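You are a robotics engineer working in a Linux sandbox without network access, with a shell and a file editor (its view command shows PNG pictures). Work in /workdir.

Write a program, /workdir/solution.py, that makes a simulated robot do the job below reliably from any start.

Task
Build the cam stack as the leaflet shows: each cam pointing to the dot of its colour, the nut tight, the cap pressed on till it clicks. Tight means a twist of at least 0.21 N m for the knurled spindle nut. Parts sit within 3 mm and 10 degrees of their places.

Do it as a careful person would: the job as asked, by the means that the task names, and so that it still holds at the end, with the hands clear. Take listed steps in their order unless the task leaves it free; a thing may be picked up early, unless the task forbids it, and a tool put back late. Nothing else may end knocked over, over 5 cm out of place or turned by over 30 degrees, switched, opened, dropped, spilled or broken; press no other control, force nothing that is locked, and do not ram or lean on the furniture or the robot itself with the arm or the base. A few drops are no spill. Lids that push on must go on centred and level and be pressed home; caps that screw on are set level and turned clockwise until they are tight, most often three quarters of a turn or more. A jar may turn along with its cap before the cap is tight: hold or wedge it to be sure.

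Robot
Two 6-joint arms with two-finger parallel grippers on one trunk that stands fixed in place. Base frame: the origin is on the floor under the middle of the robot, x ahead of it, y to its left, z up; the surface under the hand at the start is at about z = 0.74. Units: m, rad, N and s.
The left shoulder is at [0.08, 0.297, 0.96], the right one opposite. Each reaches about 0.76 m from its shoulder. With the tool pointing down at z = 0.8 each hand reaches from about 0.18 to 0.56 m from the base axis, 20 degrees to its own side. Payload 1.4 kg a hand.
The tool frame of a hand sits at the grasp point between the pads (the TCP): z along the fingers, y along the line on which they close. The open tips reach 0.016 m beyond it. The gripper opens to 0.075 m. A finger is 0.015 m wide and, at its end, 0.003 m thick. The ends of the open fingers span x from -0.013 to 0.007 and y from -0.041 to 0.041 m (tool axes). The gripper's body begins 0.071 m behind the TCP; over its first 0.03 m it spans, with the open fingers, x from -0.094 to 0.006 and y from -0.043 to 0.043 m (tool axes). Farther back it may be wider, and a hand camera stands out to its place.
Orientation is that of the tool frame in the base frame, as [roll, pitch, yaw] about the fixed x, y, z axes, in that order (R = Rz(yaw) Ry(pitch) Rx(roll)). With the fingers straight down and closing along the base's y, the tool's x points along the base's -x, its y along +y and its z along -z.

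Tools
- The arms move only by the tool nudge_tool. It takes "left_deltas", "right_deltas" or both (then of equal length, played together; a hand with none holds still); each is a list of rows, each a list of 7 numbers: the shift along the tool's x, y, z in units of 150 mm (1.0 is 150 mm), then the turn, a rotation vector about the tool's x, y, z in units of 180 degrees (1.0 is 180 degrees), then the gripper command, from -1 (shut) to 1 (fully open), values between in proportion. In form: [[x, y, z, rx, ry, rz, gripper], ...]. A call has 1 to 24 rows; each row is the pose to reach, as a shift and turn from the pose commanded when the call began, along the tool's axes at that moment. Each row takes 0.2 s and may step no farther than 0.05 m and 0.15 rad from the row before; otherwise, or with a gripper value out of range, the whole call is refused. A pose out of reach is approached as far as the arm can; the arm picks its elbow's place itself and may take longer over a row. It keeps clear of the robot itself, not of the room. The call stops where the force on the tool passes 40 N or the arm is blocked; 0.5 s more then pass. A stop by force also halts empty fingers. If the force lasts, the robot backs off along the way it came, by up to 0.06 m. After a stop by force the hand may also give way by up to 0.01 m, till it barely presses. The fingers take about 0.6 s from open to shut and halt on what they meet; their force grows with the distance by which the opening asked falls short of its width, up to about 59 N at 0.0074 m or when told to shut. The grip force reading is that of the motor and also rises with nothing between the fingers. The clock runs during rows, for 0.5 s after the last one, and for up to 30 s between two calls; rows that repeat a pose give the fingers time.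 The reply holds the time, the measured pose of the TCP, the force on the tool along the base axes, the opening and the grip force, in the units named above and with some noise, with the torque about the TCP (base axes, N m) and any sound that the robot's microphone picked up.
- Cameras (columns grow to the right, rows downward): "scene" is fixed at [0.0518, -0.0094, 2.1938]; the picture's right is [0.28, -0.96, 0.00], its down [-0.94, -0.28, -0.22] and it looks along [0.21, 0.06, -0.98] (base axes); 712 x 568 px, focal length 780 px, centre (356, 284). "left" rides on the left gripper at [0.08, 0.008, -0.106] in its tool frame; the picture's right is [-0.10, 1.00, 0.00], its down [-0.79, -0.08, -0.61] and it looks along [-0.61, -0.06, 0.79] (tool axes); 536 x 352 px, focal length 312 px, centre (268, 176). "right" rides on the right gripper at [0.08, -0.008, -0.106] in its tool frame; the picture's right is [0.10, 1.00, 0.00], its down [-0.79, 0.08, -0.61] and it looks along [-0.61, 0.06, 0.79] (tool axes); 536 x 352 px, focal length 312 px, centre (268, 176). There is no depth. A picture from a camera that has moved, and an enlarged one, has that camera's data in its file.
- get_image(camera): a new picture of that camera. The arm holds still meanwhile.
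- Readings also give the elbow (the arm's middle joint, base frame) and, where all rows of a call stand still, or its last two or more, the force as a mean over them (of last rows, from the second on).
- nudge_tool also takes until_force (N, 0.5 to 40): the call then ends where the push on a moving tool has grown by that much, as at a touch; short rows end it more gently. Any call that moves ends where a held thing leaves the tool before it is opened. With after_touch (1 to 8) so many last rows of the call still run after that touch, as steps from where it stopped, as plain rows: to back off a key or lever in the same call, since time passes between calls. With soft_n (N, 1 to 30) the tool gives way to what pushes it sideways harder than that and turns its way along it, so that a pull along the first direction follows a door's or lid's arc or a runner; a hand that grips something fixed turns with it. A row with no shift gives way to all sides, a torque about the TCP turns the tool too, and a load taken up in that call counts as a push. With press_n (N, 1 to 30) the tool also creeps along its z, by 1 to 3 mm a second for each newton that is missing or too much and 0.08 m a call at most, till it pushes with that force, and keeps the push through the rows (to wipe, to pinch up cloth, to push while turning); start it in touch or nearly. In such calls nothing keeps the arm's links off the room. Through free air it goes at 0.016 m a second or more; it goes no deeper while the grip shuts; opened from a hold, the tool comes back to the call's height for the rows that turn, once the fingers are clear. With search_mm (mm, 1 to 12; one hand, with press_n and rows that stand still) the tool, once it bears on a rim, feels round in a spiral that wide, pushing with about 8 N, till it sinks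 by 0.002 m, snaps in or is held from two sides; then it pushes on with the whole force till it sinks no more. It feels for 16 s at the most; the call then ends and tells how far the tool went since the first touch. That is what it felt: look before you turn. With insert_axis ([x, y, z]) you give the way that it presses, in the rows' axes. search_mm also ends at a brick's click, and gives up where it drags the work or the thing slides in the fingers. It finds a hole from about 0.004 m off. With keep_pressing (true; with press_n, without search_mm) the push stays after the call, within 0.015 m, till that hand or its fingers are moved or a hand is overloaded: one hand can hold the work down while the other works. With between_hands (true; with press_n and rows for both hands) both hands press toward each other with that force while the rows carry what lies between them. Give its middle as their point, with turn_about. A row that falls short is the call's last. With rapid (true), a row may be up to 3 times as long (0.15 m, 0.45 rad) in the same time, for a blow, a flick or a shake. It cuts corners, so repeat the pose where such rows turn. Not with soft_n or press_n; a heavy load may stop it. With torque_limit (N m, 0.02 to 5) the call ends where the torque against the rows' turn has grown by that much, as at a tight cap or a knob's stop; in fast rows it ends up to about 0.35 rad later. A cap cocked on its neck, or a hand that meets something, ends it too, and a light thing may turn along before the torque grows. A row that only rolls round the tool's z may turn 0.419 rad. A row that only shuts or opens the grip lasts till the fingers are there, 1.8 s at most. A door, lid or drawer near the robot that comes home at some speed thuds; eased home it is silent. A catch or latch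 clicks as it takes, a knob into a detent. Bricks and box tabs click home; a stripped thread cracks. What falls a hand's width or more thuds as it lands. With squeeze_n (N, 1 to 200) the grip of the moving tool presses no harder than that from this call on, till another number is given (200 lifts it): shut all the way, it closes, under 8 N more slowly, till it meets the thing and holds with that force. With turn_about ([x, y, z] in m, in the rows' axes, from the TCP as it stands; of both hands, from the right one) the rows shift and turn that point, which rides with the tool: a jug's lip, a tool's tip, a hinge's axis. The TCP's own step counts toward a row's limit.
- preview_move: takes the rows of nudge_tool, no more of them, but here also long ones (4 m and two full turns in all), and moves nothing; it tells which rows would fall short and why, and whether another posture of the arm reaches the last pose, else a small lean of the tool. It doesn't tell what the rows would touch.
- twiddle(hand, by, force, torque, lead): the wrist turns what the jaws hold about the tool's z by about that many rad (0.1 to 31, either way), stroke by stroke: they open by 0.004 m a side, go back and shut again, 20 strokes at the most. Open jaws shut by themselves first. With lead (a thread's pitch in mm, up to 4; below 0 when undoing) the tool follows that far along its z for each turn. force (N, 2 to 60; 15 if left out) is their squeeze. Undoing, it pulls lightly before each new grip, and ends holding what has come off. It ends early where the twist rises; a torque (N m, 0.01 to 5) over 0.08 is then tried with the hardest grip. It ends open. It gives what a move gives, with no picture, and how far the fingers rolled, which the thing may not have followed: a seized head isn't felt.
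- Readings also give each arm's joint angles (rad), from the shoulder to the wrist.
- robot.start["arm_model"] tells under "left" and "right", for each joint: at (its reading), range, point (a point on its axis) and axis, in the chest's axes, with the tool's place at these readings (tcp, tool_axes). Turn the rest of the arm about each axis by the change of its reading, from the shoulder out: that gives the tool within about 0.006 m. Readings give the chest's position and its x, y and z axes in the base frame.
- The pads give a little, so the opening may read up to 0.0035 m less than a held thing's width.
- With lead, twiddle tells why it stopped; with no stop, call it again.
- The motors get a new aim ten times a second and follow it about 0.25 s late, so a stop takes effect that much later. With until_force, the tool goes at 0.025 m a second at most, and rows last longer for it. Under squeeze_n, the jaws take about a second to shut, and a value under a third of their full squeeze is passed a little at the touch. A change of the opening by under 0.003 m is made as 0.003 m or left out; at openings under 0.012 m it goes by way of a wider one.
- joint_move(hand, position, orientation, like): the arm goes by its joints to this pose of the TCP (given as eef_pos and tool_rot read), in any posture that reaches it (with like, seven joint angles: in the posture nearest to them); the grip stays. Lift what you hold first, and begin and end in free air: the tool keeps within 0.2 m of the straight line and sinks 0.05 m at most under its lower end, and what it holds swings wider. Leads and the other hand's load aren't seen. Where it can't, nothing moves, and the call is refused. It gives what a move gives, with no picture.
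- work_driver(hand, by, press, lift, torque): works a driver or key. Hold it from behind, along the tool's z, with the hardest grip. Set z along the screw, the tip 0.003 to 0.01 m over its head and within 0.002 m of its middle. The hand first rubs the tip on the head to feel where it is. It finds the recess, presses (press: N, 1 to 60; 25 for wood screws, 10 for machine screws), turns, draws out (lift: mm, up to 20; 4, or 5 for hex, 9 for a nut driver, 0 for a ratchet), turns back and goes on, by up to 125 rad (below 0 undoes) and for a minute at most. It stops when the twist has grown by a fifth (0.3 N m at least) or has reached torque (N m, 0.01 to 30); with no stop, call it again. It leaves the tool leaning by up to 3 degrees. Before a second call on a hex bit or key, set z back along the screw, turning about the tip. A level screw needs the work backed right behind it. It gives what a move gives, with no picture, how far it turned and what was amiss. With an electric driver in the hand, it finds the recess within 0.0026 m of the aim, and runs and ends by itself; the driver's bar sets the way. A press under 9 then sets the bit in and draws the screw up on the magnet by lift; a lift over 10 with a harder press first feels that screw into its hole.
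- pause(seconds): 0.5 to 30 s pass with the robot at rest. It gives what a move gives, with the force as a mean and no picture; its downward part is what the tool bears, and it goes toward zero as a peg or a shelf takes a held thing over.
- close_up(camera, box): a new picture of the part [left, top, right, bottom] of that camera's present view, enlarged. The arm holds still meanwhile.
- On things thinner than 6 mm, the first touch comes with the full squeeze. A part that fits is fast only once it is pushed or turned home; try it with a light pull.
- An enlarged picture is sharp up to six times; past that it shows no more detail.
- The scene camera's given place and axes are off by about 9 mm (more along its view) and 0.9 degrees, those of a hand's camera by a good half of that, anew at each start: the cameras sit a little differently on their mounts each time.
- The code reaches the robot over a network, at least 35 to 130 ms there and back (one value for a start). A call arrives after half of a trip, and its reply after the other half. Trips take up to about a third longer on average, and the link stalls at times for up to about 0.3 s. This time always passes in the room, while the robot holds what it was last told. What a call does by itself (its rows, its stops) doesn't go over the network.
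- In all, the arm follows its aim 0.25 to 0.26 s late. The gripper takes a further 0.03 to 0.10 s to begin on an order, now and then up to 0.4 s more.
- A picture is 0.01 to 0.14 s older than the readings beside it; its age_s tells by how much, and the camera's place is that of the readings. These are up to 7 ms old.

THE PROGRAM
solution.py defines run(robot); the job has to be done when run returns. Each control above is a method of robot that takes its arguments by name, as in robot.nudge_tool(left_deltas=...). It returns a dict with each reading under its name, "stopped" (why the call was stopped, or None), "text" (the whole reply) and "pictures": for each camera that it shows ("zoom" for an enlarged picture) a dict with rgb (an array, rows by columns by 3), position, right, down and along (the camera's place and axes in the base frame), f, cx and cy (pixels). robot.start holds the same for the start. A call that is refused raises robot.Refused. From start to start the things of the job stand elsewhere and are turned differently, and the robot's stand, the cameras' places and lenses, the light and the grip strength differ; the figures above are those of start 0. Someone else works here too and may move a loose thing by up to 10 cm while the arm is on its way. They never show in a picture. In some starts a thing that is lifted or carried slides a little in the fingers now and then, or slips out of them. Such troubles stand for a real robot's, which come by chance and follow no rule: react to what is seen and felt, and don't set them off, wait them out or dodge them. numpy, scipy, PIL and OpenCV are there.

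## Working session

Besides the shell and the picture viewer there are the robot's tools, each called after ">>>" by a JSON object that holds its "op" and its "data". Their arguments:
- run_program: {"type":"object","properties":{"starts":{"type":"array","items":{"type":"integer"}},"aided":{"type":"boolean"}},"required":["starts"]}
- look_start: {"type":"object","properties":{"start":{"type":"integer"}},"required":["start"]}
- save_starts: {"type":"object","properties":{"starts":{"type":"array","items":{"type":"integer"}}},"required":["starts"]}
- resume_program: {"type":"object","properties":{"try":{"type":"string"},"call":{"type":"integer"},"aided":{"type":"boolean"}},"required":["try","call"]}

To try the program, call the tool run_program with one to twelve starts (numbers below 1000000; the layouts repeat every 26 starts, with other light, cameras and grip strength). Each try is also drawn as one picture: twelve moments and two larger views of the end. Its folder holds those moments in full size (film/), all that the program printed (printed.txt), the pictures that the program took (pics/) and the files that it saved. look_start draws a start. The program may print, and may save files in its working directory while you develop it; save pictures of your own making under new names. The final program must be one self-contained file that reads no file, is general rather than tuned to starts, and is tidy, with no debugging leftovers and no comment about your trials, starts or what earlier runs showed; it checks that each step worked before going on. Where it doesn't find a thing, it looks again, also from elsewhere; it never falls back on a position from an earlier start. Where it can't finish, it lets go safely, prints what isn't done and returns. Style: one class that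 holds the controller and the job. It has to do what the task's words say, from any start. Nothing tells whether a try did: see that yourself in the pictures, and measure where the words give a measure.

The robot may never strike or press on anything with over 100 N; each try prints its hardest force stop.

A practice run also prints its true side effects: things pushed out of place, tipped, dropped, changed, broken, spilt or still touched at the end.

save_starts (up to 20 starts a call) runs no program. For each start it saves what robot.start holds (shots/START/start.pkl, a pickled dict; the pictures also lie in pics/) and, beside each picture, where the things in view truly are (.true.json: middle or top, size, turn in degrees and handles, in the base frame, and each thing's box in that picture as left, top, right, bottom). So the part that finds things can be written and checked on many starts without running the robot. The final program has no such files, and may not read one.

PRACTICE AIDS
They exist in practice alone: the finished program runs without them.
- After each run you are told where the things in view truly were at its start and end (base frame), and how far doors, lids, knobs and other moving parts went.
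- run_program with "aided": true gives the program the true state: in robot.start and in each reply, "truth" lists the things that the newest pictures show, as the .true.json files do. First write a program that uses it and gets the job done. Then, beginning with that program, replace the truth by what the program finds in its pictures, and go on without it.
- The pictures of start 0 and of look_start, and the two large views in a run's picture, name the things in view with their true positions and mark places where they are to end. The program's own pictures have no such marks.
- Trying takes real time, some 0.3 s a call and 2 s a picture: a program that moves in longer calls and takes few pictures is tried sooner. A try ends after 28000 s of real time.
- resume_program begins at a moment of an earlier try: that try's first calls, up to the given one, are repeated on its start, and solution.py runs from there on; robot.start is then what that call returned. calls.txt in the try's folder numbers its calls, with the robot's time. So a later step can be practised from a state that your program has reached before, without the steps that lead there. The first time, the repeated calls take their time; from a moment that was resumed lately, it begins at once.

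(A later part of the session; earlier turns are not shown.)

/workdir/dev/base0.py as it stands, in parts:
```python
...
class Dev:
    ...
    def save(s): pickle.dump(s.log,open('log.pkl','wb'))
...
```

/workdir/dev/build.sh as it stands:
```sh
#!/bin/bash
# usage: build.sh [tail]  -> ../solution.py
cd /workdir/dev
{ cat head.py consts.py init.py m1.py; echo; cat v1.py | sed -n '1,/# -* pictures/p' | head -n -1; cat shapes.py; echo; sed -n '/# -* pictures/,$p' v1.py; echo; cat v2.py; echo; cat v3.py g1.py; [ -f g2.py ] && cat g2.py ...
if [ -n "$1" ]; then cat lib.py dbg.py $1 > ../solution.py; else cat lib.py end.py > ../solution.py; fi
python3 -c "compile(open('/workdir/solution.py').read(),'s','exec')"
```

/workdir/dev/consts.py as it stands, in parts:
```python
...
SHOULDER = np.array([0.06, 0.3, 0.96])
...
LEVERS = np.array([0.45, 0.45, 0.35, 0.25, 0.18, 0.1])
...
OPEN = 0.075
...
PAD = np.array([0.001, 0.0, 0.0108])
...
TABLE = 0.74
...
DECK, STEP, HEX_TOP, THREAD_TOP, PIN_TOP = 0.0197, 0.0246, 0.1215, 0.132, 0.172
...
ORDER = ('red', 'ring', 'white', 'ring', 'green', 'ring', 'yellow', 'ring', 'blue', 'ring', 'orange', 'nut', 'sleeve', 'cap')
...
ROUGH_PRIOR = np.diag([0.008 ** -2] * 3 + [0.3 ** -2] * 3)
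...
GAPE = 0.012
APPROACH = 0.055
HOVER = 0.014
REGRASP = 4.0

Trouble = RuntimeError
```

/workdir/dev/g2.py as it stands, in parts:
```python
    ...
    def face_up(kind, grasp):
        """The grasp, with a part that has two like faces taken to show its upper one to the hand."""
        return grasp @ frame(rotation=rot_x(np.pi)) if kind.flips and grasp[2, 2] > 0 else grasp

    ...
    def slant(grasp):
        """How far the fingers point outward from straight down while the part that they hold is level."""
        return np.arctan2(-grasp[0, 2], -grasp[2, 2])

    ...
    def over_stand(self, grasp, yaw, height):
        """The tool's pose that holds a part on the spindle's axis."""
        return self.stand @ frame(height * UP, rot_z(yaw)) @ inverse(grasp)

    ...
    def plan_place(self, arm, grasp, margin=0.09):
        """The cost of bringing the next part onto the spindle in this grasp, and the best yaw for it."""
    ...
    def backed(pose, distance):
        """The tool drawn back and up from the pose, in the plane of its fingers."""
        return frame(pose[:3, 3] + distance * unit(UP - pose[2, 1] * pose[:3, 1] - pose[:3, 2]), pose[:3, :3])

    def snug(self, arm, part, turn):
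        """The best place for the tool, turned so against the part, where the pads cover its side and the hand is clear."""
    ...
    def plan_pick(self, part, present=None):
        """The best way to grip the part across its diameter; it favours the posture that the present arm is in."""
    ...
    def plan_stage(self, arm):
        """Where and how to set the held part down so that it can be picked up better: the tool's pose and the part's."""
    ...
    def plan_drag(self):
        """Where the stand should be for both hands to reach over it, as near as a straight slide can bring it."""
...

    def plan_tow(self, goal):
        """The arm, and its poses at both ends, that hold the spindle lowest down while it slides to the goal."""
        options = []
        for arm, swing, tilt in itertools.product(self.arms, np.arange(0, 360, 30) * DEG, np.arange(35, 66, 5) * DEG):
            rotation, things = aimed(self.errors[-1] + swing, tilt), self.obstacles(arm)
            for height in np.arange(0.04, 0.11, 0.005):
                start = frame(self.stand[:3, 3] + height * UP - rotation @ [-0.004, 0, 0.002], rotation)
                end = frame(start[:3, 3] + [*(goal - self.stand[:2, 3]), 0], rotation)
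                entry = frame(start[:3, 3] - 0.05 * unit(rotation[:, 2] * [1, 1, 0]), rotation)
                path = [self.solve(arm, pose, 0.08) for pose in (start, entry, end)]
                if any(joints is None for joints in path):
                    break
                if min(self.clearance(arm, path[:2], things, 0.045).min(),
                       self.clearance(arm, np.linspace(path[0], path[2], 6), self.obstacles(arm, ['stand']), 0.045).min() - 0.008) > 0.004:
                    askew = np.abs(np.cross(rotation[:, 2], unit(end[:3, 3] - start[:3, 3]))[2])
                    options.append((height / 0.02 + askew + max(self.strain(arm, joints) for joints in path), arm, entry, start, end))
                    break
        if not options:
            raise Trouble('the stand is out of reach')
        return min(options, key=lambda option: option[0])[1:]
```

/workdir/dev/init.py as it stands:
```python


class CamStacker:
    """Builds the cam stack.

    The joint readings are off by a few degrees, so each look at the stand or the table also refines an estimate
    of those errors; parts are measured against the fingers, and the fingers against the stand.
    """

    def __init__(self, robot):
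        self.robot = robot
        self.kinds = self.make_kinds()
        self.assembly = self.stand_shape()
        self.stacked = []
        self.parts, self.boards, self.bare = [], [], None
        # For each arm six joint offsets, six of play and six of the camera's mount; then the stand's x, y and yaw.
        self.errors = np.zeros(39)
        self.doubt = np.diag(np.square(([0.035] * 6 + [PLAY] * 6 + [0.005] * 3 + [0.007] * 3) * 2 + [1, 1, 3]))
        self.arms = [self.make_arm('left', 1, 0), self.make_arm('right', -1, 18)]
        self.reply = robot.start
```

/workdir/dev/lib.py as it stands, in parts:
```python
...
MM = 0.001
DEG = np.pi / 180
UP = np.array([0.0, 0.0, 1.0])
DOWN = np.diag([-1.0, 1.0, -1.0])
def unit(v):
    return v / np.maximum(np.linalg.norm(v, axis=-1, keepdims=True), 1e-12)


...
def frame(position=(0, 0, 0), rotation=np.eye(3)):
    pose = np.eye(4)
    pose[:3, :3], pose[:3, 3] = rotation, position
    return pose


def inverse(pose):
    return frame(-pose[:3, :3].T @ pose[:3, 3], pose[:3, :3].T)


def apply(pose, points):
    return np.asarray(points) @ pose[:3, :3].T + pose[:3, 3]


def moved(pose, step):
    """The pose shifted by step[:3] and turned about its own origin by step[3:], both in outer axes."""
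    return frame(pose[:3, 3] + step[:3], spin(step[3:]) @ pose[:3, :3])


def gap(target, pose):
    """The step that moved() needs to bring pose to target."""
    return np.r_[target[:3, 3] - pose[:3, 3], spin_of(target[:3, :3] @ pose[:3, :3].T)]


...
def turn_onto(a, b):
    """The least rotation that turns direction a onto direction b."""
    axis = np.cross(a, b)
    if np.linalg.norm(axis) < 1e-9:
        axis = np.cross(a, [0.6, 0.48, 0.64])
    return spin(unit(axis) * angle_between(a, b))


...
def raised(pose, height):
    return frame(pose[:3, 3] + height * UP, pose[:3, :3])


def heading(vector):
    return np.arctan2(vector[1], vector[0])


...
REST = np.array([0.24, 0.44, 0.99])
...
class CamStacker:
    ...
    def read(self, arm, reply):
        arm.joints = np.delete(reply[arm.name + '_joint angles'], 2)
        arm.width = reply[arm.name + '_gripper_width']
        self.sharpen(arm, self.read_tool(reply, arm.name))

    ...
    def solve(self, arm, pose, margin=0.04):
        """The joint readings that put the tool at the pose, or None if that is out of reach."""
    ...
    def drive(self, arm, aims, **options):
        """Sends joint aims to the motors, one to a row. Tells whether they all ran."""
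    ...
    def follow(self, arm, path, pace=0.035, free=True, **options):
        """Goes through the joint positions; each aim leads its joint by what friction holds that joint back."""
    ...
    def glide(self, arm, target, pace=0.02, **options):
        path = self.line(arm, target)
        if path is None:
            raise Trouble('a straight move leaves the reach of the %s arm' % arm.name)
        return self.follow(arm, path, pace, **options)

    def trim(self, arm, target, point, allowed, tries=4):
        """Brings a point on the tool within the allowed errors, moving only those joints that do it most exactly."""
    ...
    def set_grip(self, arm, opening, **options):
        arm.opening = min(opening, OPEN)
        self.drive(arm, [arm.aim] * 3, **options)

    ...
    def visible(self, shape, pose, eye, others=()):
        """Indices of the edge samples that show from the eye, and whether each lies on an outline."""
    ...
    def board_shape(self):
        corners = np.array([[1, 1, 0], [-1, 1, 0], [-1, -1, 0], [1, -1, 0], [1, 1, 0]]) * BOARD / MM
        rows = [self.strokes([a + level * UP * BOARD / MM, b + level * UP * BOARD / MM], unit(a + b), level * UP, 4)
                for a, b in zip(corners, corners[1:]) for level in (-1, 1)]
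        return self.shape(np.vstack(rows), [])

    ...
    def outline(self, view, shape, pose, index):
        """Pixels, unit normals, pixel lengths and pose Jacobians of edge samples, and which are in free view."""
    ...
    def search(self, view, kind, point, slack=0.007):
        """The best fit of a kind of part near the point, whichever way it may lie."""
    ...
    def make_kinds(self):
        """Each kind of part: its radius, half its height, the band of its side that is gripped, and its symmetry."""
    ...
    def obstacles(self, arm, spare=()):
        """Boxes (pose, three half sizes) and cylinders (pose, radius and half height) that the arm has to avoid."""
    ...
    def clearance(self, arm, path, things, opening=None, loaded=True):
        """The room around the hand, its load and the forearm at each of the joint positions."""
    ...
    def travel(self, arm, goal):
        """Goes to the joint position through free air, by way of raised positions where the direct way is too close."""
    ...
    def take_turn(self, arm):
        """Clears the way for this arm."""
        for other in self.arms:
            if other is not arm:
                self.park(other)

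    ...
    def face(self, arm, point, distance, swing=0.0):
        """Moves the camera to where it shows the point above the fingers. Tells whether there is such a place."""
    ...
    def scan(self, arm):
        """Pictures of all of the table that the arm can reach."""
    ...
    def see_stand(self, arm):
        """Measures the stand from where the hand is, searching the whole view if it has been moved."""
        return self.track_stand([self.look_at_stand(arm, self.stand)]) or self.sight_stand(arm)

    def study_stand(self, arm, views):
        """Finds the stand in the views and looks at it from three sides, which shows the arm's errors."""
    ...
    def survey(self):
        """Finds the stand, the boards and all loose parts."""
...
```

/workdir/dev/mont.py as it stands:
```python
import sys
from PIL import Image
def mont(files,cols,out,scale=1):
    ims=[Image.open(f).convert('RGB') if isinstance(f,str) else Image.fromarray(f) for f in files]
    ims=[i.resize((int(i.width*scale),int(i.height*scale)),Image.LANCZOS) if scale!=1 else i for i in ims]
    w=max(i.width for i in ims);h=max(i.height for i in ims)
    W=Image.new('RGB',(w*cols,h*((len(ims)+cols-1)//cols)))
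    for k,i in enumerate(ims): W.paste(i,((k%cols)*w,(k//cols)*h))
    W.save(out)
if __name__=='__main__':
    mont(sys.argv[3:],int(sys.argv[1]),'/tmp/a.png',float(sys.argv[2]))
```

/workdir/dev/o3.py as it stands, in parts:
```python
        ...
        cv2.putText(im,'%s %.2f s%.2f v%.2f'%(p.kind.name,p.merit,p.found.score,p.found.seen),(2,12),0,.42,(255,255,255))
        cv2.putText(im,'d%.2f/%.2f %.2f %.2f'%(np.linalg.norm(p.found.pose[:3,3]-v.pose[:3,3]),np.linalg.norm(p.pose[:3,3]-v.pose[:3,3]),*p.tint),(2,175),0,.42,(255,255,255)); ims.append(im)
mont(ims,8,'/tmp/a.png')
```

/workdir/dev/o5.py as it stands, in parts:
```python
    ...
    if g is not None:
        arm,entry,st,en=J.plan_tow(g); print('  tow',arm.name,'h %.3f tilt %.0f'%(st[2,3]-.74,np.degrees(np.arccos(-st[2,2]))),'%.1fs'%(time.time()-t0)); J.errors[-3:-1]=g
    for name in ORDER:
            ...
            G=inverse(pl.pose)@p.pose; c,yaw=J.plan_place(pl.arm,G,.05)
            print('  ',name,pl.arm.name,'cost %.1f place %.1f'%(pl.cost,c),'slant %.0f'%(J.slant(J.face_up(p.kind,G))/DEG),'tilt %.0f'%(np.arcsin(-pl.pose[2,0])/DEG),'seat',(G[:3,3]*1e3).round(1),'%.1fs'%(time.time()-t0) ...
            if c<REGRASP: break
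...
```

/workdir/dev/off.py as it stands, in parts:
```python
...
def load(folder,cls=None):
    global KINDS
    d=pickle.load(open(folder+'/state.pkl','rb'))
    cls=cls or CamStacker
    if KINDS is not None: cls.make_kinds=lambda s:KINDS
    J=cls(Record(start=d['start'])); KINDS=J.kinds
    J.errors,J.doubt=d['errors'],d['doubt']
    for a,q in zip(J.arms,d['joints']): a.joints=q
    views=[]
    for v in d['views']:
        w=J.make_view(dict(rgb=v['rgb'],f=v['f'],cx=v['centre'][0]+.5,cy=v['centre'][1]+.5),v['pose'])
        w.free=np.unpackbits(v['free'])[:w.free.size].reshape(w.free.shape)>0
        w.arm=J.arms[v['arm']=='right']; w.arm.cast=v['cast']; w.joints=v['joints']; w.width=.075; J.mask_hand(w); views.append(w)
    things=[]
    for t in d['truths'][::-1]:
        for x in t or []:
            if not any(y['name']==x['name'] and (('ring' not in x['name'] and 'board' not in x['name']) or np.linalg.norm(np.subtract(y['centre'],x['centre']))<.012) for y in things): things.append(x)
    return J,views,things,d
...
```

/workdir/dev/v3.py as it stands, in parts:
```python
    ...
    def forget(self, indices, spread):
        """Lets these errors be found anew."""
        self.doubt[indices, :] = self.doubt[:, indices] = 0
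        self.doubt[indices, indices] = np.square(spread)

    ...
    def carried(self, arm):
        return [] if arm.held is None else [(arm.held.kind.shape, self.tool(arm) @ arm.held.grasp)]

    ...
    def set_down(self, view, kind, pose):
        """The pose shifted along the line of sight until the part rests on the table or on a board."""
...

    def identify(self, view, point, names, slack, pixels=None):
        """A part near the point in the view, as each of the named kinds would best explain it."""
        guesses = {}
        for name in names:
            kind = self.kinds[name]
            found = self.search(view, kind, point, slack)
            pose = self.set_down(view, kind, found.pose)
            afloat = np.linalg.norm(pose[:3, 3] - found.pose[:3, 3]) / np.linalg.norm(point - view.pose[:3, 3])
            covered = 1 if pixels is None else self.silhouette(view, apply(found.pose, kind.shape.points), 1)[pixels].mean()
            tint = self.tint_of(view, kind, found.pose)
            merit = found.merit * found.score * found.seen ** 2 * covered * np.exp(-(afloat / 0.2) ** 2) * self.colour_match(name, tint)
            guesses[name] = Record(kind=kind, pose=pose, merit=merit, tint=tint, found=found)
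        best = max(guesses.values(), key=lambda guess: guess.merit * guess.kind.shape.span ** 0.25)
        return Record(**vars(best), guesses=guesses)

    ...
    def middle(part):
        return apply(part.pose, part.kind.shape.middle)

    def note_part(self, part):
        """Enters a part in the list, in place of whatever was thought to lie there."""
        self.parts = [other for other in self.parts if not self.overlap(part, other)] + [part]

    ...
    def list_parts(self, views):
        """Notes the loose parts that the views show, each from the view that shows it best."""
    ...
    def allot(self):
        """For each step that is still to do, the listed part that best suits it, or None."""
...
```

View /tmp/a.png

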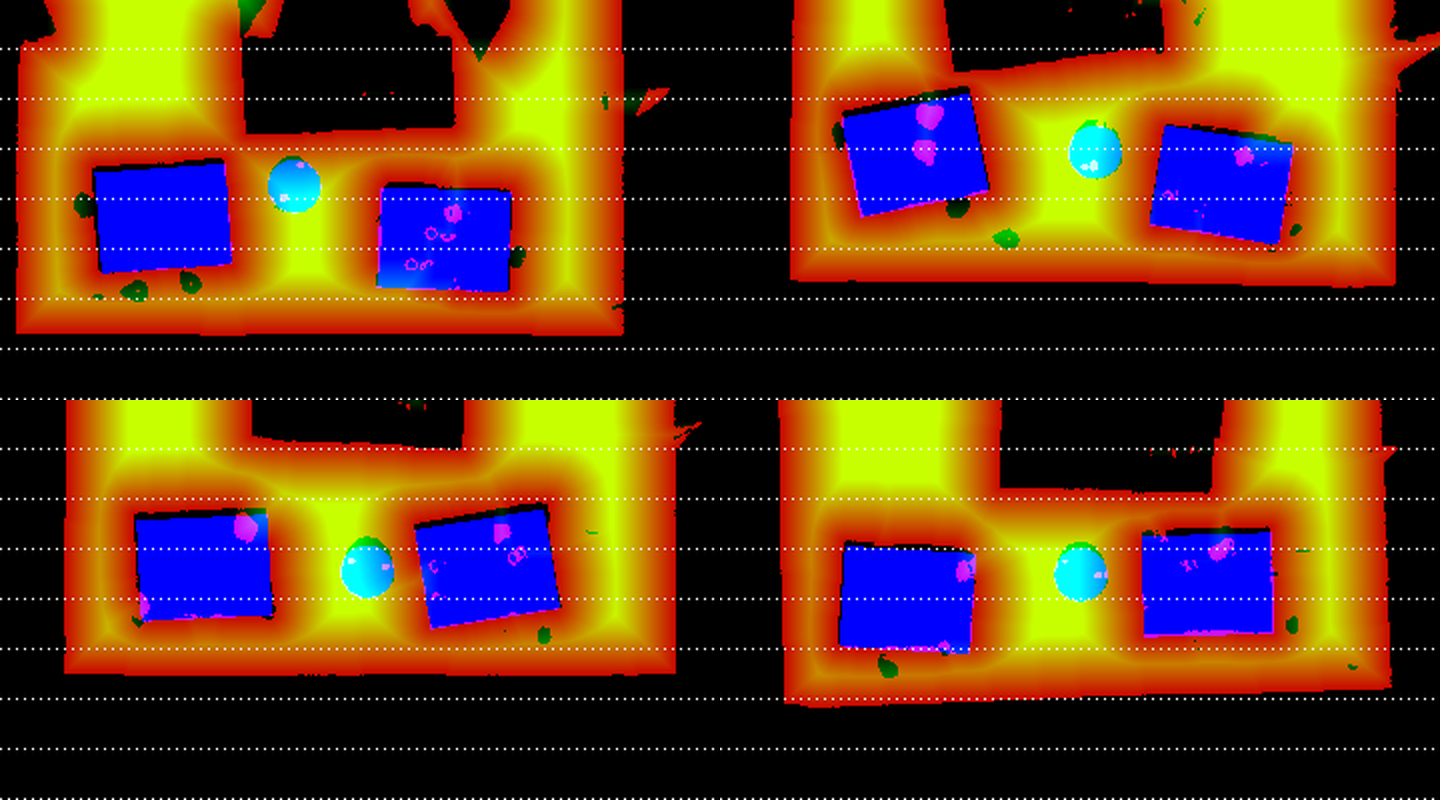

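```bash
cd /workdir/dev; cat > job.py <<'EOF'

    # ------------------------------------------------------------ handling parts

    def draw_back(self, arm, targets):
        """Leaves a tight place along the first of these straight ways that is within reach."""
        for target in targets:
            if self.line(arm, target) is not None:
                return self.glide(arm, target)
        return False

    def rise(self, arm, height):
        tool = self.tool(arm)
        home = unit((SHOULDER * [1, arm.sign, 1] - tool[:3, 3]) * [1, 1, 0])
        return self.draw_back(arm, [frame(tool[:3, 3] + height * (UP + share * home), tool[:3, :3]) for share in (0, 0.15, 0.5, 1)])

    def check_stand(self, arm):
        """Takes a look at the whole stand, and searches the table if it has gone."""
        self.take_turn(arm)
        if not (self.face(arm, self.stand[:3, 3] + 0.03 * UP, 0.27) and self.see_stand(arm) or self.study_stand(arm, self.scan(arm))):
            raise Trouble('the stand is not to be seen')

    def bring_stand(self):
        """Slides the stand to where both hands can reach down over its spindle."""
        for _ in range(5):
            goal = self.plan_drag()
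            if goal is None:
                return
            arm = self.plan_tow(goal)[0]
            self.check_stand(arm)
            goal = self.plan_drag()
            if goal is not None:
                self.tow(arm, goal, *self.plan_tow(goal, arm)[1:])
                self.check_stand(arm)

    def tow(self, arm, goal, entry, start, end):
        """Grips the spindle from the side and slides the stand along, unless it has been moved meanwhile."""
        stand = self.stand
        arm.opening = 0.045
        self.travel(arm, self.solve(arm, entry))
        if not self.track_stand([self.look(arm)]) or np.linalg.norm(gap(self.stand, stand)[:2]) > 0.01:
            return
        self.glide(arm, self.stand @ inverse(stand) @ start)
        self.set_grip(arm, 0)
        if arm.width > 0.008:
            before = self.tool(arm)
            self.glide(arm, end, 0.008)
            self.follow(arm, [arm.joints])
            self.errors[-3:-1] += (self.tool(arm) - before)[:2, 3]
        self.forget([-3, -2, -1], [0.01, 0.01, 0.15])
        self.set_grip(arm, 0.045)
        self.draw_back(arm, [frame(self.tool(arm)[:3, 3] + entry[:3, 3] - start[:3, 3], self.tool(arm)[:3, :3])])
        arm.opening = OPEN

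    def settle(self, view, part):
        """Learns the hand's height from a part that rests on the table or a board, and notes where the part is."""
        lowest = apply(part.found.pose, part.kind.shape.points)[:, 2].min()
        expected = raised(part.found.pose, apply(part.pose, part.kind.shape.points)[:, 2].min() - lowest)
        self.learn([view], part.found, 'table', expected, np.array([1, 1, 0.0005, 1, 1, 1]))
        part.pose = part.guesses[part.kind.name].pose = self.set_down(view, part.kind, part.found.pose)

    def fit_boards(self, view):
        for k, board in enumerate(self.boards):
            belief = np.diag(np.array([0.005, 0.005, 1e-4, 1e-4, 1e-4, 0.015]) ** -2)
            found = self.fit([view], self.board_shape(), board, (10, 7, 5, 3, 2), prior=(board, belief))
            if found.score > 0.3 and found.seen > 0.05:
                self.boards[k] = found.pose

    def inspect(self, arm, part):
        """Takes a near look at a listed part and lists what is really there."""
        view = self.look(arm)
        self.fit_boards(view)
        self.parts = [other for other in self.parts if other is not part]
        seen = self.identify(view, self.middle(part), self.kinds, 0.02)
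        if seen.merit > 0.42:
            self.settle(view, seen)
            self.fit_boards(view)
            self.note_part(seen)
            return seen
        arm.opening = OPEN
        for swing in (-35 * DEG, 35 * DEG):
            if self.face(arm, self.middle(part), 0.32, swing):
                self.list_parts([self.look(arm)])
        return None

    def wanted(self):
        """The listed part to take next; of like parts the one nearest to the stand."""
        names = ORDER[len(self.stacked):]
        parts = [part for name, part in zip(names, self.allot()) if name == names[0] and part is not None]
        return min(parts, key=lambda part: np.linalg.norm(part.pose[:3, 3] - self.stand[:3, 3]), default=None)

    def fetch(self):
        """Finds the next part and picks it up. Returns the arm that holds it."""
        arm = seen = None
        for attempt in range(9):
            part = self.wanted()
            if part is None:
                self.parts = []
                self.survey()
                continue
            plan = self.plan_pick(part, arm if part is seen else None)
            if plan is None:
                arm = self.arms[int(part.pose[1, 3] < 0)]
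                self.take_turn(arm)
                self.face(arm, self.middle(part), 0.2, (attempt % 3 - 1) * 45 * DEG)
            else:
                away = np.linalg.norm((plan.hover - plan.arm.joints) * LEVERS)
                arm, arm.opening = plan.arm, plan.opening
                self.take_turn(arm)
                self.travel(arm, plan.hover)
                if part is seen and away < 0.1 and self.pick(part, plan):
                    return arm
            seen = self.inspect(arm, part)
        raise Trouble('the %s could not be picked up' % ORDER[len(self.stacked)])

    def look_closely(self, arm, kind, pose):
        return self.look(arm, apply(pose, kind.shape.points[::9]), 22)

    def refit(self, view, kind, pose, prior=ROUGH_PRIOR):
        """Fits a part that is near the pose, and searches more widely if it does not fit well there."""
        found = self.fit([view], kind.shape, pose, (10, 7, 5, 3, 2, 1.5, 1.2), prior=(pose, prior))
        if found.score < 0.62:
            other = self.search(view, kind, apply(pose, kind.shape.middle))
            if other.score * other.merit > found.score + 0.05:
                return other
        return found

    def pick(self, part, plan):
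        """Goes down to the part, grips it and lifts it. Tells whether the hand holds it."""
        arm, kind = plan.arm, part.kind
        self.glide(arm, self.backed(plan.pose, 0.022))
        view = self.look_closely(arm, kind, part.pose)
        part.found = self.refit(view, kind, part.pose)
        plan = None
        if part.found.score > 0.35:
            self.settle(view, part)
            plan = self.snug(arm, part, self.across(part.pose[:3, :3].T @ self.tool(arm)[:3, :3]))
        if plan is None:
            self.glide(arm, self.backed(self.tool(arm), APPROACH - 0.022))
            return False
        self.glide(arm, self.backed(plan.pose, 0.005), 0.012)
        self.trim(arm, self.backed(plan.pose, 0.005), PAD, np.array([0.001, 0.001, 0.002, 0.03, 0.03, 0.04]), 2)
        self.glide(arm, plan.pose, 0.008)
        self.trim(arm, plan.pose, PAD, np.array([0.0012, 0.0012, 0.0008, 0.04, 0.04, 0.05]), 2)
        self.set_grip(arm, 0)
        grasp = inverse(self.tool(arm)) @ part.pose
        grasp[1, 3] = 0
        if abs(arm.width + 0.001 - 2 * kind.radius) < 0.005:
            arm.held = Record(kind=kind, grasp=self.face_up(kind, grasp), name=ORDER[len(self.stacked)])
            self.parts = [other for other in self.parts if other is not part]
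        else:
            self.set_grip(arm, plan.opening)
        self.rise(arm, APPROACH)
        return arm.held is not None

    @staticmethod
    def across(turn):
        """The nearest turn of the tool, in a part's axes, that closes square to the part's axis."""
        return turn_onto(turn[:, 1], turn[:, 1] * [1, 1, 0]) @ turn

    def measure_held(self, arm, view=None):
        """Measures how the part sits in the fingers."""
        held = arm.held
        if arm.width < held.kind.radius:
            raise Trouble('the %s slipped out' % held.name)
        view = view or self.look_closely(arm, held.kind, self.tool(arm) @ held.grasp)
        tool = self.tool(arm, view.joints)
        axes = np.kron(np.eye(2), tool[:3, :3])
        found = self.refit(view, held.kind, tool @ held.grasp, axes @ np.diag(np.array([0.003, 0.002, 0.003, 0.03, 0.2, 0.2]) ** -2) @ axes.T)
        if found.score > 0.3:
            held.grasp = self.face_up(held.kind, inverse(tool) @ found.pose)
        return found.score > 0.3

    def let_go(self, arm):
        self.follow(arm, [arm.joints])
        self.set_grip(arm, arm.width + GAPE + 0.002)
        arm.held = None

    def stage(self, arm):
        """Sets the held part down on a free spot, from where it can be gripped better."""
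        kind = arm.held.kind
        pose, rest = self.plan_stage(arm)
        self.travel(arm, self.solve(arm, raised(pose, APPROACH)))
        self.glide(arm, raised(pose, 0.008), 0.015)
        self.glide(arm, raised(pose, -0.001), 0.005)
        part = Record(kind=kind, pose=rest, merit=1.0, tint=arm.held.tint)
        self.let_go(arm)
        self.note_part(Record(**vars(part), guesses={kind.name: part}))
        self.draw_back(arm, [self.backed(self.tool(arm), APPROACH)])

    # ------------------------------------------------------------------ stacking

    def line_up(self, arm, azimuth, height, allowed):
        """Brings the held part onto the spindle's axis at the height, by sight. Returns its yaw on the stand."""
        kind, seat = self.seat()
        for _ in range(5):
            held = self.tool(arm) @ arm.held.grasp
            view = self.look(arm, np.r_[apply(held, kind.shape.points[::9]), apply(self.stand, [[0, 0, PIN_TOP], [0, 0, min(seat[2, 3], 0.08)]])], 18)
            if not (self.measure_held(arm, view) and self.track_stand([view])):
                raise Trouble('the %s or the spindle is not where it should be' % arm.held.name)
            grasp = arm.held.grasp
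            yaw = heading(seat[:3, 0]) if kind.keyed else azimuth - heading(grasp[1, :3])
            target = self.over_stand(grasp, yaw, height)
            error = np.abs(gap(target @ grasp, self.tool(arm) @ grasp)) / allowed
            if error.max() > 3:
                self.glide(arm, target, 0.01)
            self.trim(arm, target, grasp[:3, 3], allowed)
            if error.max() < 4:
                break
        return yaw

    def height_on_stand(self, arm):
        return (self.tool(arm) @ arm.held.grasp)[2, 3] - TABLE

    def lower(self, arm, yaw, height):
        """Slides the held part down the spindle, and works it round a little where it catches. Tells whether it got there."""
        grasp = arm.held.grasp
        for step in WIGGLE:
            here = self.height_on_stand(arm)
            if step.any():
                self.glide(arm, self.over_stand(grasp, yaw, here + 0.001), 0.006)
            goal = moved(self.over_stand(grasp, yaw, height) @ grasp, step) @ inverse(grasp)
            self.glide(arm, goal, 0.006)
            if self.height_on_stand(arm) < height + 0.003:
                return True
        return False

    def place(self, arm, yaw):
        """Guides the held part over the pin and down the spindle as far as the hand can go, and lets it go."""
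        kind, seat = self.seat()
        above = PIN_TOP + kind.half
        azimuth = yaw + heading(arm.held.grasp[1, :3])
        self.travel(arm, self.solve(arm, self.over_stand(arm.held.grasp, yaw, above + HOVER)))
        yaw = self.line_up(arm, azimuth, above + 0.005, np.array([0.0007, 0.0007, 0.003, 0.03, 0.03, 0.04]))
        if kind.name in ('cam', 'ring'):
            if not self.lower(arm, yaw, HEX_TOP + kind.half + 0.005):
                raise Trouble('the %s caught on the pin' % arm.held.name)
            yaw = self.line_up(arm, azimuth, HEX_TOP + kind.half + 0.003, np.array([0.0006, 0.0006, 0.002, 0.02, 0.02, 0.015 if kind.keyed else 0.1]))
        depth = {'nut': THREAD_TOP + kind.half, 'cap': PIN_TOP + kind.half - 0.004}.get(kind.name, self.lowest(arm.held.grasp))
        if not self.lower(arm, yaw, depth):
            raise Trouble('the %s does not slide down' % arm.held.name)
        self.let_go(arm)
        self.rise(arm, PIN_TOP + 0.03 - self.tool(arm)[2, 3] + TABLE)
        arm.opening = OPEN

    def seated(self, arm):
        """Looks whether the newest part lies in its place on the stand."""
        kind, seat = self.seat()
        self.check_stand(arm)
        pose = self.stand @ seat
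        belief = np.diag(np.array([0.0007, 0.0007, 0.003, 0.03, 0.03, 0.1]) ** -2)
        found = self.fit([self.look_closely(arm, kind, pose)], kind.shape, pose, (6, 4, 3, 2, 1.5), [(self.assembly, self.stand)], (pose, belief))
        error = np.abs(gap(pose, found.pose))
        return found.score > 0.4 and error[:3].max() < 0.003 and (error[5] < 10 * DEG or not kind.keyed)

    def add_to_assembly(self):
        kind, seat = self.seat()
        self.stacked.append((kind, seat))
        whole, part, turn = self.assembly, kind.shape, int(round(heading(seat[:3, 0]) / DEG))
        outer = np.linalg.norm(part.points[:, :2], axis=1) > 0.9 * kind.radius
        added = dict(points=apply(seat, part.points), length=part.length, trust=part.trust, creased=part.creased,
                     **{name: getattr(part, name) @ seat[:3, :3].T for name in ('tangents', 'left', 'right')})
        for name, values in added.items():
            setattr(whole, name, np.concatenate([getattr(whole, name), values[outer]]))
        whole.slabs += [(low + seat[2, 3], high + seat[2, 3], np.full(360, -1), np.roll(rim, turn)) for low, high, _, rim in part.slabs]

    def add_part(self):
        """Does the next step of the leaflet."""
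        for _ in range(5):
            arm = self.fetch()
            self.measure_held(arm)
            cost, yaw = self.plan_place(arm, arm.held.grasp, 0.06)
            if cost > REGRASP:
                self.stage(arm)
                continue
            self.place(arm, yaw)
            if self.seated(arm):
                self.add_to_assembly()
                return
            raise Trouble('not seated')
EOF
python3 - <<'EOF'
s=open('job.py').read()
s=s.replace("name=ORDER[len(self.stacked)])\n            self.parts","name=ORDER[len(self.stacked)], tint=part.tint)\n            self.parts")
s=s.replace("arm, arm.opening = plan.arm, plan.opening\n                self.take_turn(arm)","arm = plan.arm\n                arm.opening = plan.opening\n                self.take_turn(arm)")
open('job.py','w').write(s)
s=open('g2.py').read()
s=s.replace("def plan_tow(self, goal):","def plan_tow(self, goal, only=None):").replace("itertools.product(self.arms, np.arange(0, 360, 30)","itertools.product([only] if only else self.arms, np.arange(0, 360, 30)")
open('g2.py','w').write(s)
s=open('consts.py').read()
s=s.replace("REGRASP = 4.0\n","""REGRASP = 4.0
WIGGLE = np.array([[x * MM, y * MM, -z * MM, 0, 0, turn * DEG] for x, y, z, turn in (
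    (0, 0, 0, 0), (0, 0, 2, 4), (0, 0, 2, -4), (2, 0, 2, 0), (-2, 0, 2, 0), (0, 2, 2, 0), (0, -2, 2, 0))])
""")
open('consts.py','w').write(s)
EOF
cat > dbg.py <<'EOF'


import pickle, time, traceback, functools
from PIL import Image
np.set_printoptions(precision=1, suppress=True, linewidth=200)
class Spy:
    def __init__(s, robot):
        s.r = robot; s.start = robot.start; s.Refused = robot.Refused; s.last = robot.start.get('truth'); s.n = 0; s.t = 0
    def __getattr__(s, name):
        def call(**k):
            r = getattr(s.r, name)(**k); s.n += 1; s.t = r.get('time', s.t)
            if r.get('truth'): s.last = r['truth']
            if r.get('stopped'): log('  STOPPED', s.n, r['stopped'])
            for line in r.get('text', '').split('\n'):
                if 'sound' in line.lower() or 'heard' in line.lower(): log('  SOUND', s.n, line[:150])
            return r
        return call
LOG = open('log.txt', 'w')
def log(*a):
    print(*a, file=LOG, flush=True)
def slim(view):
    return dict(rgb=view.rgb, f=view.f, centre=view.centre, pose=view.pose, free=np.packbits(view.free), arm=view.arm.name, joints=view.joints, cast=view.arm.cast)
def six(e):
    return '[%.1f %.1f %.1f|%.1f %.1f %.1f]' % (*(e[:3] * 1e3), *(e[3:] / DEG))
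class Dbg(CamStacker):
    truths = []
    def say(s, *a): log('%4d' % s.robot.n, *a)
    def snap(s, view, items, tag, others=()):
        im = np.ascontiguousarray(view.rgb).astype(np.uint8).copy()
        for shape, pose in items:
            idx, rim = s.visible(shape, pose, view.pose[:3, 3], others)
            px, n, l, j, ins = s.outline(view, shape, pose, idx)
            for p, r in zip(px[ins], rim[ins]): cv2.circle(im, tuple(np.rint(p * 16).astype(int)), 8, (255, 0, 255) if r else (0, 255, 255), -1, cv2.LINE_AA, 4)
        cv2.putText(im, '%d %s' % (s.robot.n, tag), (3, 14), 0, .5, (255, 255, 255))
        Image.fromarray(im).save('d%04d_%s.jpg' % (s.robot.n, tag.split()[0]), quality=85)
    def map_table(s, views):
        first = s.bare is None
        super().map_table(views)
        if first:
            pickle.dump(dict(views=[slim(v) for v in views], errors=s.errors, doubt=s.doubt, truths=s.truths, start=s.robot.start, joints=[a.joints for a in s.arms]), open('state.pkl', 'wb'))
    def look(s, arm, points=None, pad=12):
        v = super().look(arm, points, pad); s.truths.append(s.robot.last); return v
    def learn(s, views, found, target, expected=None, loose=np.zeros(6)):
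        e = gap(found.pose, s.stand if target == 'stand' else expected)
        ok = super().learn(views, found, target, expected, loose)
        s.say('   learn', views[0].arm.name, target, '%.2f/%.2f' % (found.score, found.seen), six(e), '' if ok else 'REJECTED')
        if target == 'stand': s.snap(views[0], [(s.assembly, s.stand)] + s.carried(views[0].arm), 'stand %.2f' % found.score, s.carried(views[0].arm))
        return ok
    def track_stand(s, views, pose=None):
        ok = super().track_stand(views, pose)
        if not ok: s.say('   track FAILED'); s.snap(views[0], [(s.assembly, s.stand)], 'trackfail')
        return ok
    def refit(s, view, kind, pose, prior=ROUGH_PRIOR):
        f = super().refit(view, kind, pose, prior)
        s.say('   refit', kind.name, '%.2f' % f.score, six(gap(f.pose, pose))); s.snap(view, [(kind.shape, f.pose)], 'refit %.2f' % f.score); return f
    def identify(s, view, point, names, slack, pixels=None):
        p = super().identify(view, point, names, slack, pixels)
        if pixels is None:
            s.say('  identify', ' '.join('%s %.2f' % (n, g.merit) for n, g in p.guesses.items()), (s.middle(p) - point) * 1e3, 'tilt %.0f' % (np.arccos(p.pose[2, 2]) / DEG))
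            s.snap(view, [(p.kind.shape, p.found.pose)] + [(s.board_shape(), b) for b in s.boards], 'ident %s %.2f' % (p.kind.name, p.merit))
        return p
    def pick(s, part, plan):
        s.say(' pick', part.kind.name, plan.arm.name, 'cost %.1f tilt %.0f' % (plan.cost, np.arcsin(-plan.pose[2, 0]) / DEG), part.pose[:3, 3] * 1e3)
        ok = super().pick(part, plan); s.say(' picked', ok, 'width %.1f' % (plan.arm.width * 1e3), plan.arm.held.grasp[:3, 3] * 1e3 if ok else ''); return ok
    def stage(s, arm):
        s.say(' stage'); super().stage(arm)
    def tow(s, arm, goal, *a):
        s.say(' tow', arm.name, s.stand[:2, 3] * 1e3, goal * 1e3); super().tow(arm, goal, *a); s.say(' towed', s.stand[:2, 3] * 1e3)
    def place(s, arm, yaw):
        s.say(' place', arm.held.name, arm.name, 'slant %.0f' % (s.slant(arm.held.grasp) / DEG), arm.held.grasp[:3, 3] * 1e3); super().place(arm, yaw)
    def line_up(s, arm, azimuth, height, allowed):
        yaw = super().line_up(arm, azimuth, height, allowed); g = arm.held.grasp
        s.say('  lined', six(gap(s.tool(arm) @ g, s.over_stand(g, yaw, height) @ g))); return yaw
    def lower(s, arm, yaw, height):
        n = s.robot.n; ok = super().lower(arm, yaw, height); g = arm.held.grasp
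        s.say('  lowered', ok, 'calls', s.robot.n - n, 'to %.1f' % (height * 1e3), six(gap(s.tool(arm) @ g, s.over_stand(g, yaw, height) @ g))); return ok
    def seated(s, arm):
        fit = s.fit; last = []
        s.fit = lambda *a, **k: (last.append((a, fit(*a, **k))), last[-1][1])[1]
        try: ok = super().seated(arm)
        finally: del s.fit
        a, f = last[-1]; s.say('SEATED' if ok else 'NOT SEATED', ORDER[len(s.stacked)], '%.2f' % f.score, six(gap(f.pose, a[2])))
        s.snap(a[0][0], [(a[1], f.pose)], 'seat %.2f' % f.score, [(s.assembly, s.stand)]); return ok
EOF
cat > s2.py <<'EOF'
def run(robot):
    t0 = time.time()
    J = Dbg(Spy(robot))
    try:
        J.survey()
        J.bring_stand()
        for k in range(3): J.add_part()
    except Exception:
        print(traceback.format_exc()[-700:])
    print('stacked', len(J.stacked), 'real %.0f' % (time.time() - t0))
EOF
./build.sh s2.py
```

```text
(no output)
```

>>> {"op": "run_program", "data": {"starts": [6], "aided": true}}

```text
start 6: the program ran to its end; ended at 114 s after 63 calls; force stops 1, the hardest at 40 N; side effects: cams base is still touched; picture: runs/014_start6/film.png
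truly, at the start (base frame, m): spindle stand middle [0.522, -0.103, 0.826], turned 68.0 degrees; red cam middle [0.553, 0.272, 0.762], turned 72.0 degrees; brass spacer ring middle [0.457, -0.216, 0.762], turned -137.0 degrees; white cam middle [0.486, 0.198, 0.762], turned 138.0 degrees; brass spacer ring middle [0.374, -0.286, 0.744], turned -106.0 degrees; green cam middle [0.414, 0.179, 0.762], turned -120.0 degrees; brass spacer ring middle [0.402, -0.469, 0.744], turned 73.0 degrees; yellow cam middle [0.561, 0.182, 0.762], turned 21.0 degrees; brass spacer ring middle [0.627, -0.244, 0.744], turned 94.0 degrees; blue cam middle [0.551, 0.356, 0.762], turned 47.0 degrees; brass spacer ring middle [0.427, -0.421, 0.762], turned -36.0 degrees; orange cam middle [0.373, 0.313, 0.744], turned 59.0 degrees; bronze bearing sleeve middle [0.452, -0.367, 0.765], turned 9.0 degrees; knurled spindle nut middle [0.55, -0.351, 0.765], turned -90.0 degrees; black spindle cap middle [0.518, -0.434, 0.769], turned -146.0 degrees; black parts board middle [0.51, -0.32, 0.749], turned -90.0 degrees
truly, at the end (base frame, m): spindle stand middle [0.371, 0.0, 0.826], turned 68.0 degrees; red cam middle [0.553, 0.272, 0.762], turned 72.0 degrees; brass spacer ring middle [0.457, -0.216, 0.762], turned -137.0 degrees; white cam middle [0.486, 0.198, 0.762], turned 138.0 degrees; brass spacer ring middle [0.374, -0.286, 0.744], turned -106.0 degrees; green cam middle [0.414, 0.179, 0.762], turned -120.0 degrees; brass spacer ring middle [0.402, -0.469, 0.744], turned 73.0 degrees; yellow cam middle [0.561, 0.182, 0.762], turned 21.0 degrees; brass spacer ring middle [0.627, -0.244, 0.744], turned 94.0 degrees; blue cam middle [0.551, 0.356, 0.762], turned 47.0 degrees; brass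 spacer ring middle [0.427, -0.421, 0.762], turned -36.0 degrees; orange cam middle [0.373, 0.313, 0.744], turned 59.0 degrees; bronze bearing sleeve middle [0.452, -0.367, 0.765], turned 9.0 degrees; knurled spindle nut middle [0.55, -0.351, 0.765], turned -90.0 degrees; black spindle cap middle [0.518, -0.434, 0.769], turned -146.0 degrees; black parts board middle [0.505, 0.263, 0.749], turned -87.0 degrees
ecent call last):
  File "solution.py", line 1762, in run
    J.bring_stand()
    ~~~~~~~~~~~~~^^
  File "solution.py", line 1422, in bring_stand
    self.check_stand(arm)
    ~~~~~~~~~~~~~~~~^^^^^
  File "solution.py", line 1412, in check_stand
    if not (self.face(arm, self.stand[:3, 3] + 0.03 * UP, 0.27) and self.see_stand(arm) or self.study_stand(arm, self.scan(arm))):
            ~~~~~~~~~^^^^^^^^^^^^^^^^^^^^^^^^^^^^^^^^^^^^^^^^^^
  File "solution.py", line 1159, in face
    self.travel(arm, joints)
    ~~~~~~~~~~~^^^^^^^^^^^^^
  File "solution.py", line 1130, in travel
    raise Trouble('the %s arm was stopped on its way' % arm.name)
RuntimeError: the right arm was stopped on its way

stacked 0 real 121
```

```bash
cd /workdir/runs/014_start6; cat log.txt; tail -12 calls.txt | cut -c1-150
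```

```text
  17    learn left fingers 0.92/1.00 [-4.6 -0.3 -1.8|-0.3 0.2 0.2] 
  20    learn left stand 0.69/0.97 [516.5 -89.1 -9.6|3.0 -0.2 65.6] 
  22    learn left stand 0.75/0.99 [0.3 0.4 1.7|0.7 0.4 0.2] 
  24    learn left stand 0.77/0.95 [1.4 5.3 -1.2|0.0 0.2 0.3] 
  41    learn right fingers 0.91/1.00 [-4.4 1.4 10.7|-0.3 -0.2 0.2] 
  44    learn right stand 0.72/0.97 [-3.9 12.4 7.0|2.0 -1.3 0.8] 
  46    learn right stand 0.72/1.00 [2.6 -1.9 -1.2|-0.1 -0.2 0.1] 
  48    learn right stand 0.73/0.98 [-2.3 5.8 0.6|0.2 -0.1 0.2] 
  50    learn right stand 0.78/0.91 [0.3 -0.8 0.7|0.0 -0.1 -0.1] 
  50  tow right [ 517.2 -119.7] [360.  -4.]
  52    learn right stand 0.71/0.94 [-4.1 2.4 -0.2|0.4 -0.4 0.4] 
  59  towed [367.2  -7.1]
  61    learn right stand 0.57/0.87 [-0.2 -1.5 2.0|-0.1 -0.6 -3.8] 
  STOPPED 63 stopped in row 14 (right hand): the force on the tool passed its limit at 40 N (the readings are from after the stop); the commanded pose is now the measured one
52 88.8 s get_image
53 90.7 s nudge_tool
54 92.2 s nudge_tool
55 95.8 s nudge_tool
56 99.3 s nudge_tool
57 100.6 s nudge_tool
58 102.0 s nudge_tool
59 104.0 s nudge_tool
60 105.1 s nudge_tool
61 105.2 s close_up
62 110.8 s nudge_tool
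63 114.2 s nudge_tool
```

View /workdir/runs/014_start6/film.png

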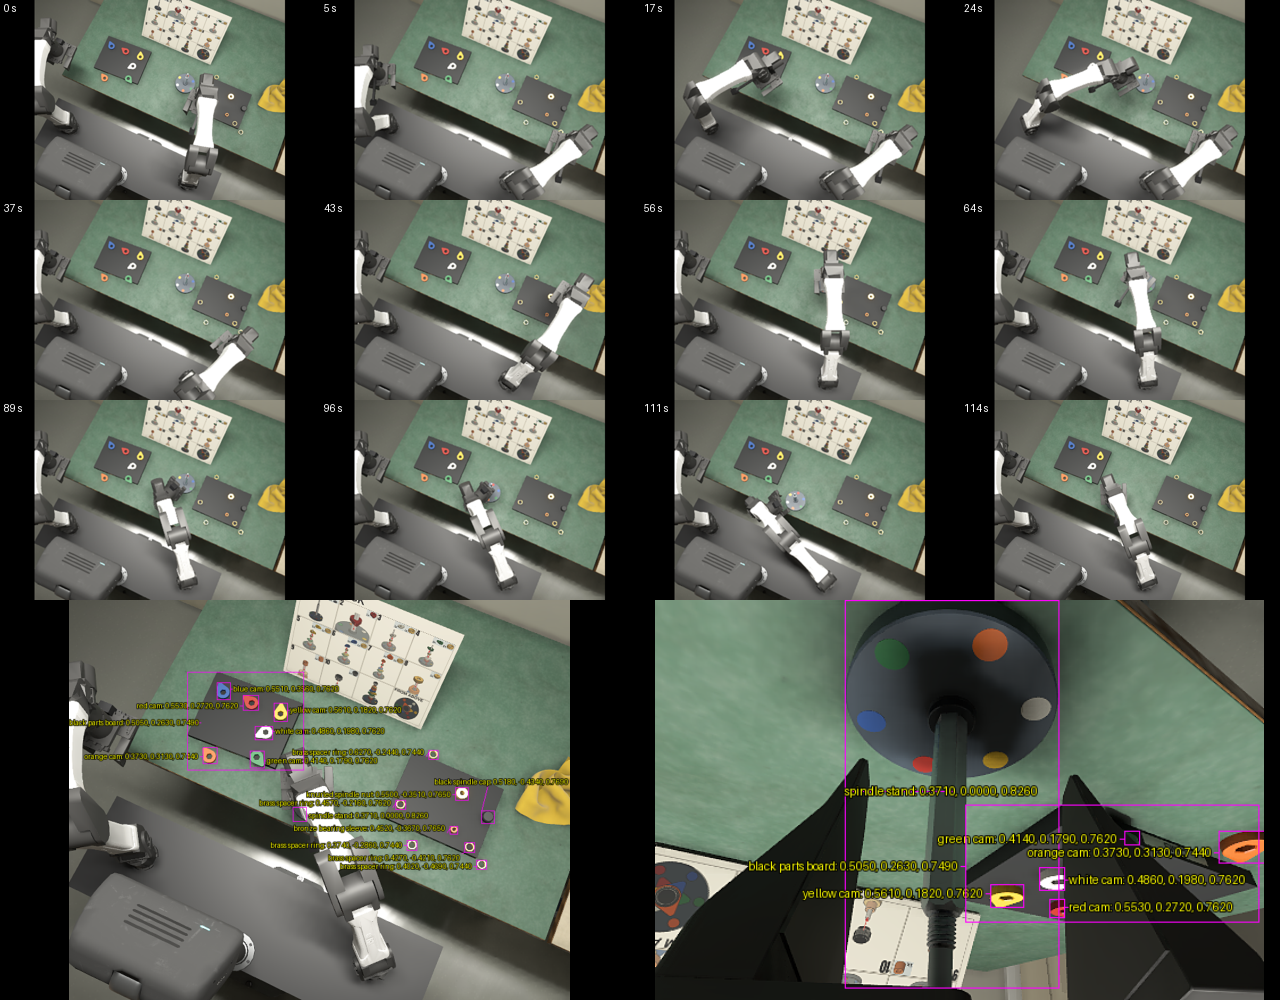

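```bash
cd /workdir/runs/014_start6; cat pics/061_zoom.json | head -c 600; echo; sed -n 1418,1424p /workdir/solution.py; python3 ../../dev/mont.py 2 1 d0052* d0061*
```

```text
{"position": [0.3935, -0.1676, 1.0104], "right": [-0.4955, 0.8686, -0.0012], "down": [0.5873, 0.3359, 0.7364], "along": [0.6401, 0.3641, -0.6766], "f": 473.8, "cx": 259.7, "cy": 227.6, "age_s": 0.027}
            goal = self.plan_drag()
            if goal is None:
                return
            arm = self.plan_tow(goal)[0]
            self.check_stand(arm)
            goal = self.plan_drag()
            if goal is not None:
```

View /tmp/a.png

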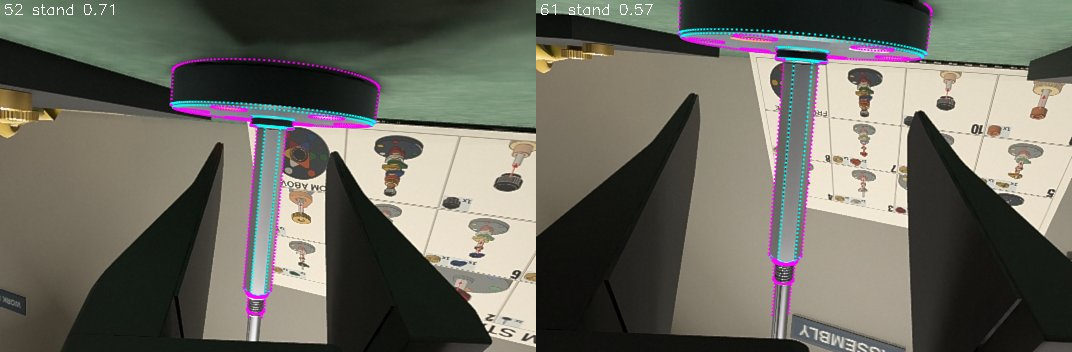

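```bash
cd /workdir/dev; cat > o7.py <<'EOF'
from off import *
J,views,things,d=load('../runs/014_start6'); J.map_table(views); J.list_parts(views)
for a in J.arms: a.joints=J.solve(a,frame(REST*[1,a.sign,1],DOWN))
g=J.plan_drag(); arm,entry,st,en=J.plan_tow(g); J.errors[-3:-1]=[.3672,-.0071]
arm.joints=J.solve(arm,frame(en[:3,3]+entry[:3,3]-st[:3,3],en[:3,:3])); print(arm.joints,J.tool(arm)[:3,3])
def follow(arm,path,*a,**k):
    print(len(path),'clear',(J.clearance(arm,path,J.obstacles(arm))*1e3).round(0)); arm.joints=path[-1]; print(arm.joints,J.tool(arm)[:3,3],J.tool(arm)[:3,2]); return True
J.follow=follow
print(J.face(arm,J.stand[:3,3]+.03*UP,.27)); print(J.plan_drag())
EOF
python3 o7.py; ls ../runs/014_start6/pics | tail -6
```

```text
[ 0.991   0.4632  2.6197 -0.8553  2.0892  0.2988] [0.3111 0.0184 0.7925]
94 clear [ 23.  29.  36.  43.  43.  42.  41.  40.  40.  40.  42.  43.  43.  44.  44.  45.  43.  41.  40.  39.  38.  38.  38.  39.  40.  42.  45.  48.  51.  55.  59.  63.  67.  72.  77.  82.  88.  92.  97.
 102. 108. 113. 119. 126. 132. 139. 146. 153. 160. 168. 176. 184. 192. 200. 209. 217. 226. 235. 244. 253. 263. 272. 265. 258. 250. 243. 236. 228. 220. 213. 205. 197. 189. 180. 172. 164. 155. 147.
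 138. 130. 121. 112. 103.  95.  86.  78.  69.  62.  54.  47.  42.  37.  33.  31.]
[ 0.756   0.7675  1.038   1.384   1.5821 -0.0231] [0.3482 0.0089 0.9123] [-0.  0. -1.]
True
None
061_zoom.json
061_zoom.png
064_right.json
064_right.png
075_zoom.json
075_zoom.png
```

```bash
cd /workdir/dev; python3 - <<'EOF'
s=open('dbg.py').read()
s=s.replace("""    def map_table(s, views):""","""    def drive(s, arm, aims, **o):
        ok = super().drive(arm, aims, **o)
        if np.abs(arm.joints - aims[-1]).max() > 0.12: s.say('  ASTRAY', len(aims), (arm.joints - aims[-1]) / DEG, s.reply['text'][:400].replace('\\n', ' | '))
        return ok
    def checkpoint(s, tag):
        state = {k: v for k, v in vars(s).items() if k not in ('robot', 'reply')}
        for k in s.kinds.values(): k.t, k.templates = k.templates, None
        ts = [vars(k).pop('t') for k in s.kinds.values()]
        pickle.dump(state, open('ck_%04d_%s.pkl' % (s.robot.n, tag), 'wb'))
        for k, t in zip(s.kinds.values(), ts): k.templates = t
    @classmethod
    def restore(cls, robot, path):
        s = cls.__new__(cls); vars(s).update(pickle.load(open(path, 'rb'))); s.robot = Spy(robot); s.reply = robot.start
        for k, new in zip(s.kinds.values(), s.make_kinds().values()): k.templates = new.templates
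        s.robot.n = int(path.split('ck_')[-1][:4]); return s
    def add_part(s):
        s.checkpoint('%d' % len(s.stacked)); super().add_part()
    def bring_stand(s):
        s.checkpoint('drag'); super().bring_stand()
    def map_table(s, views):""")
open('dbg.py','w').write(s)
EOF
sed -i 's/for k in range(3): J.add_part()/pass/' s2.py; ./build.sh s2.py
```

```text
(no output)
```

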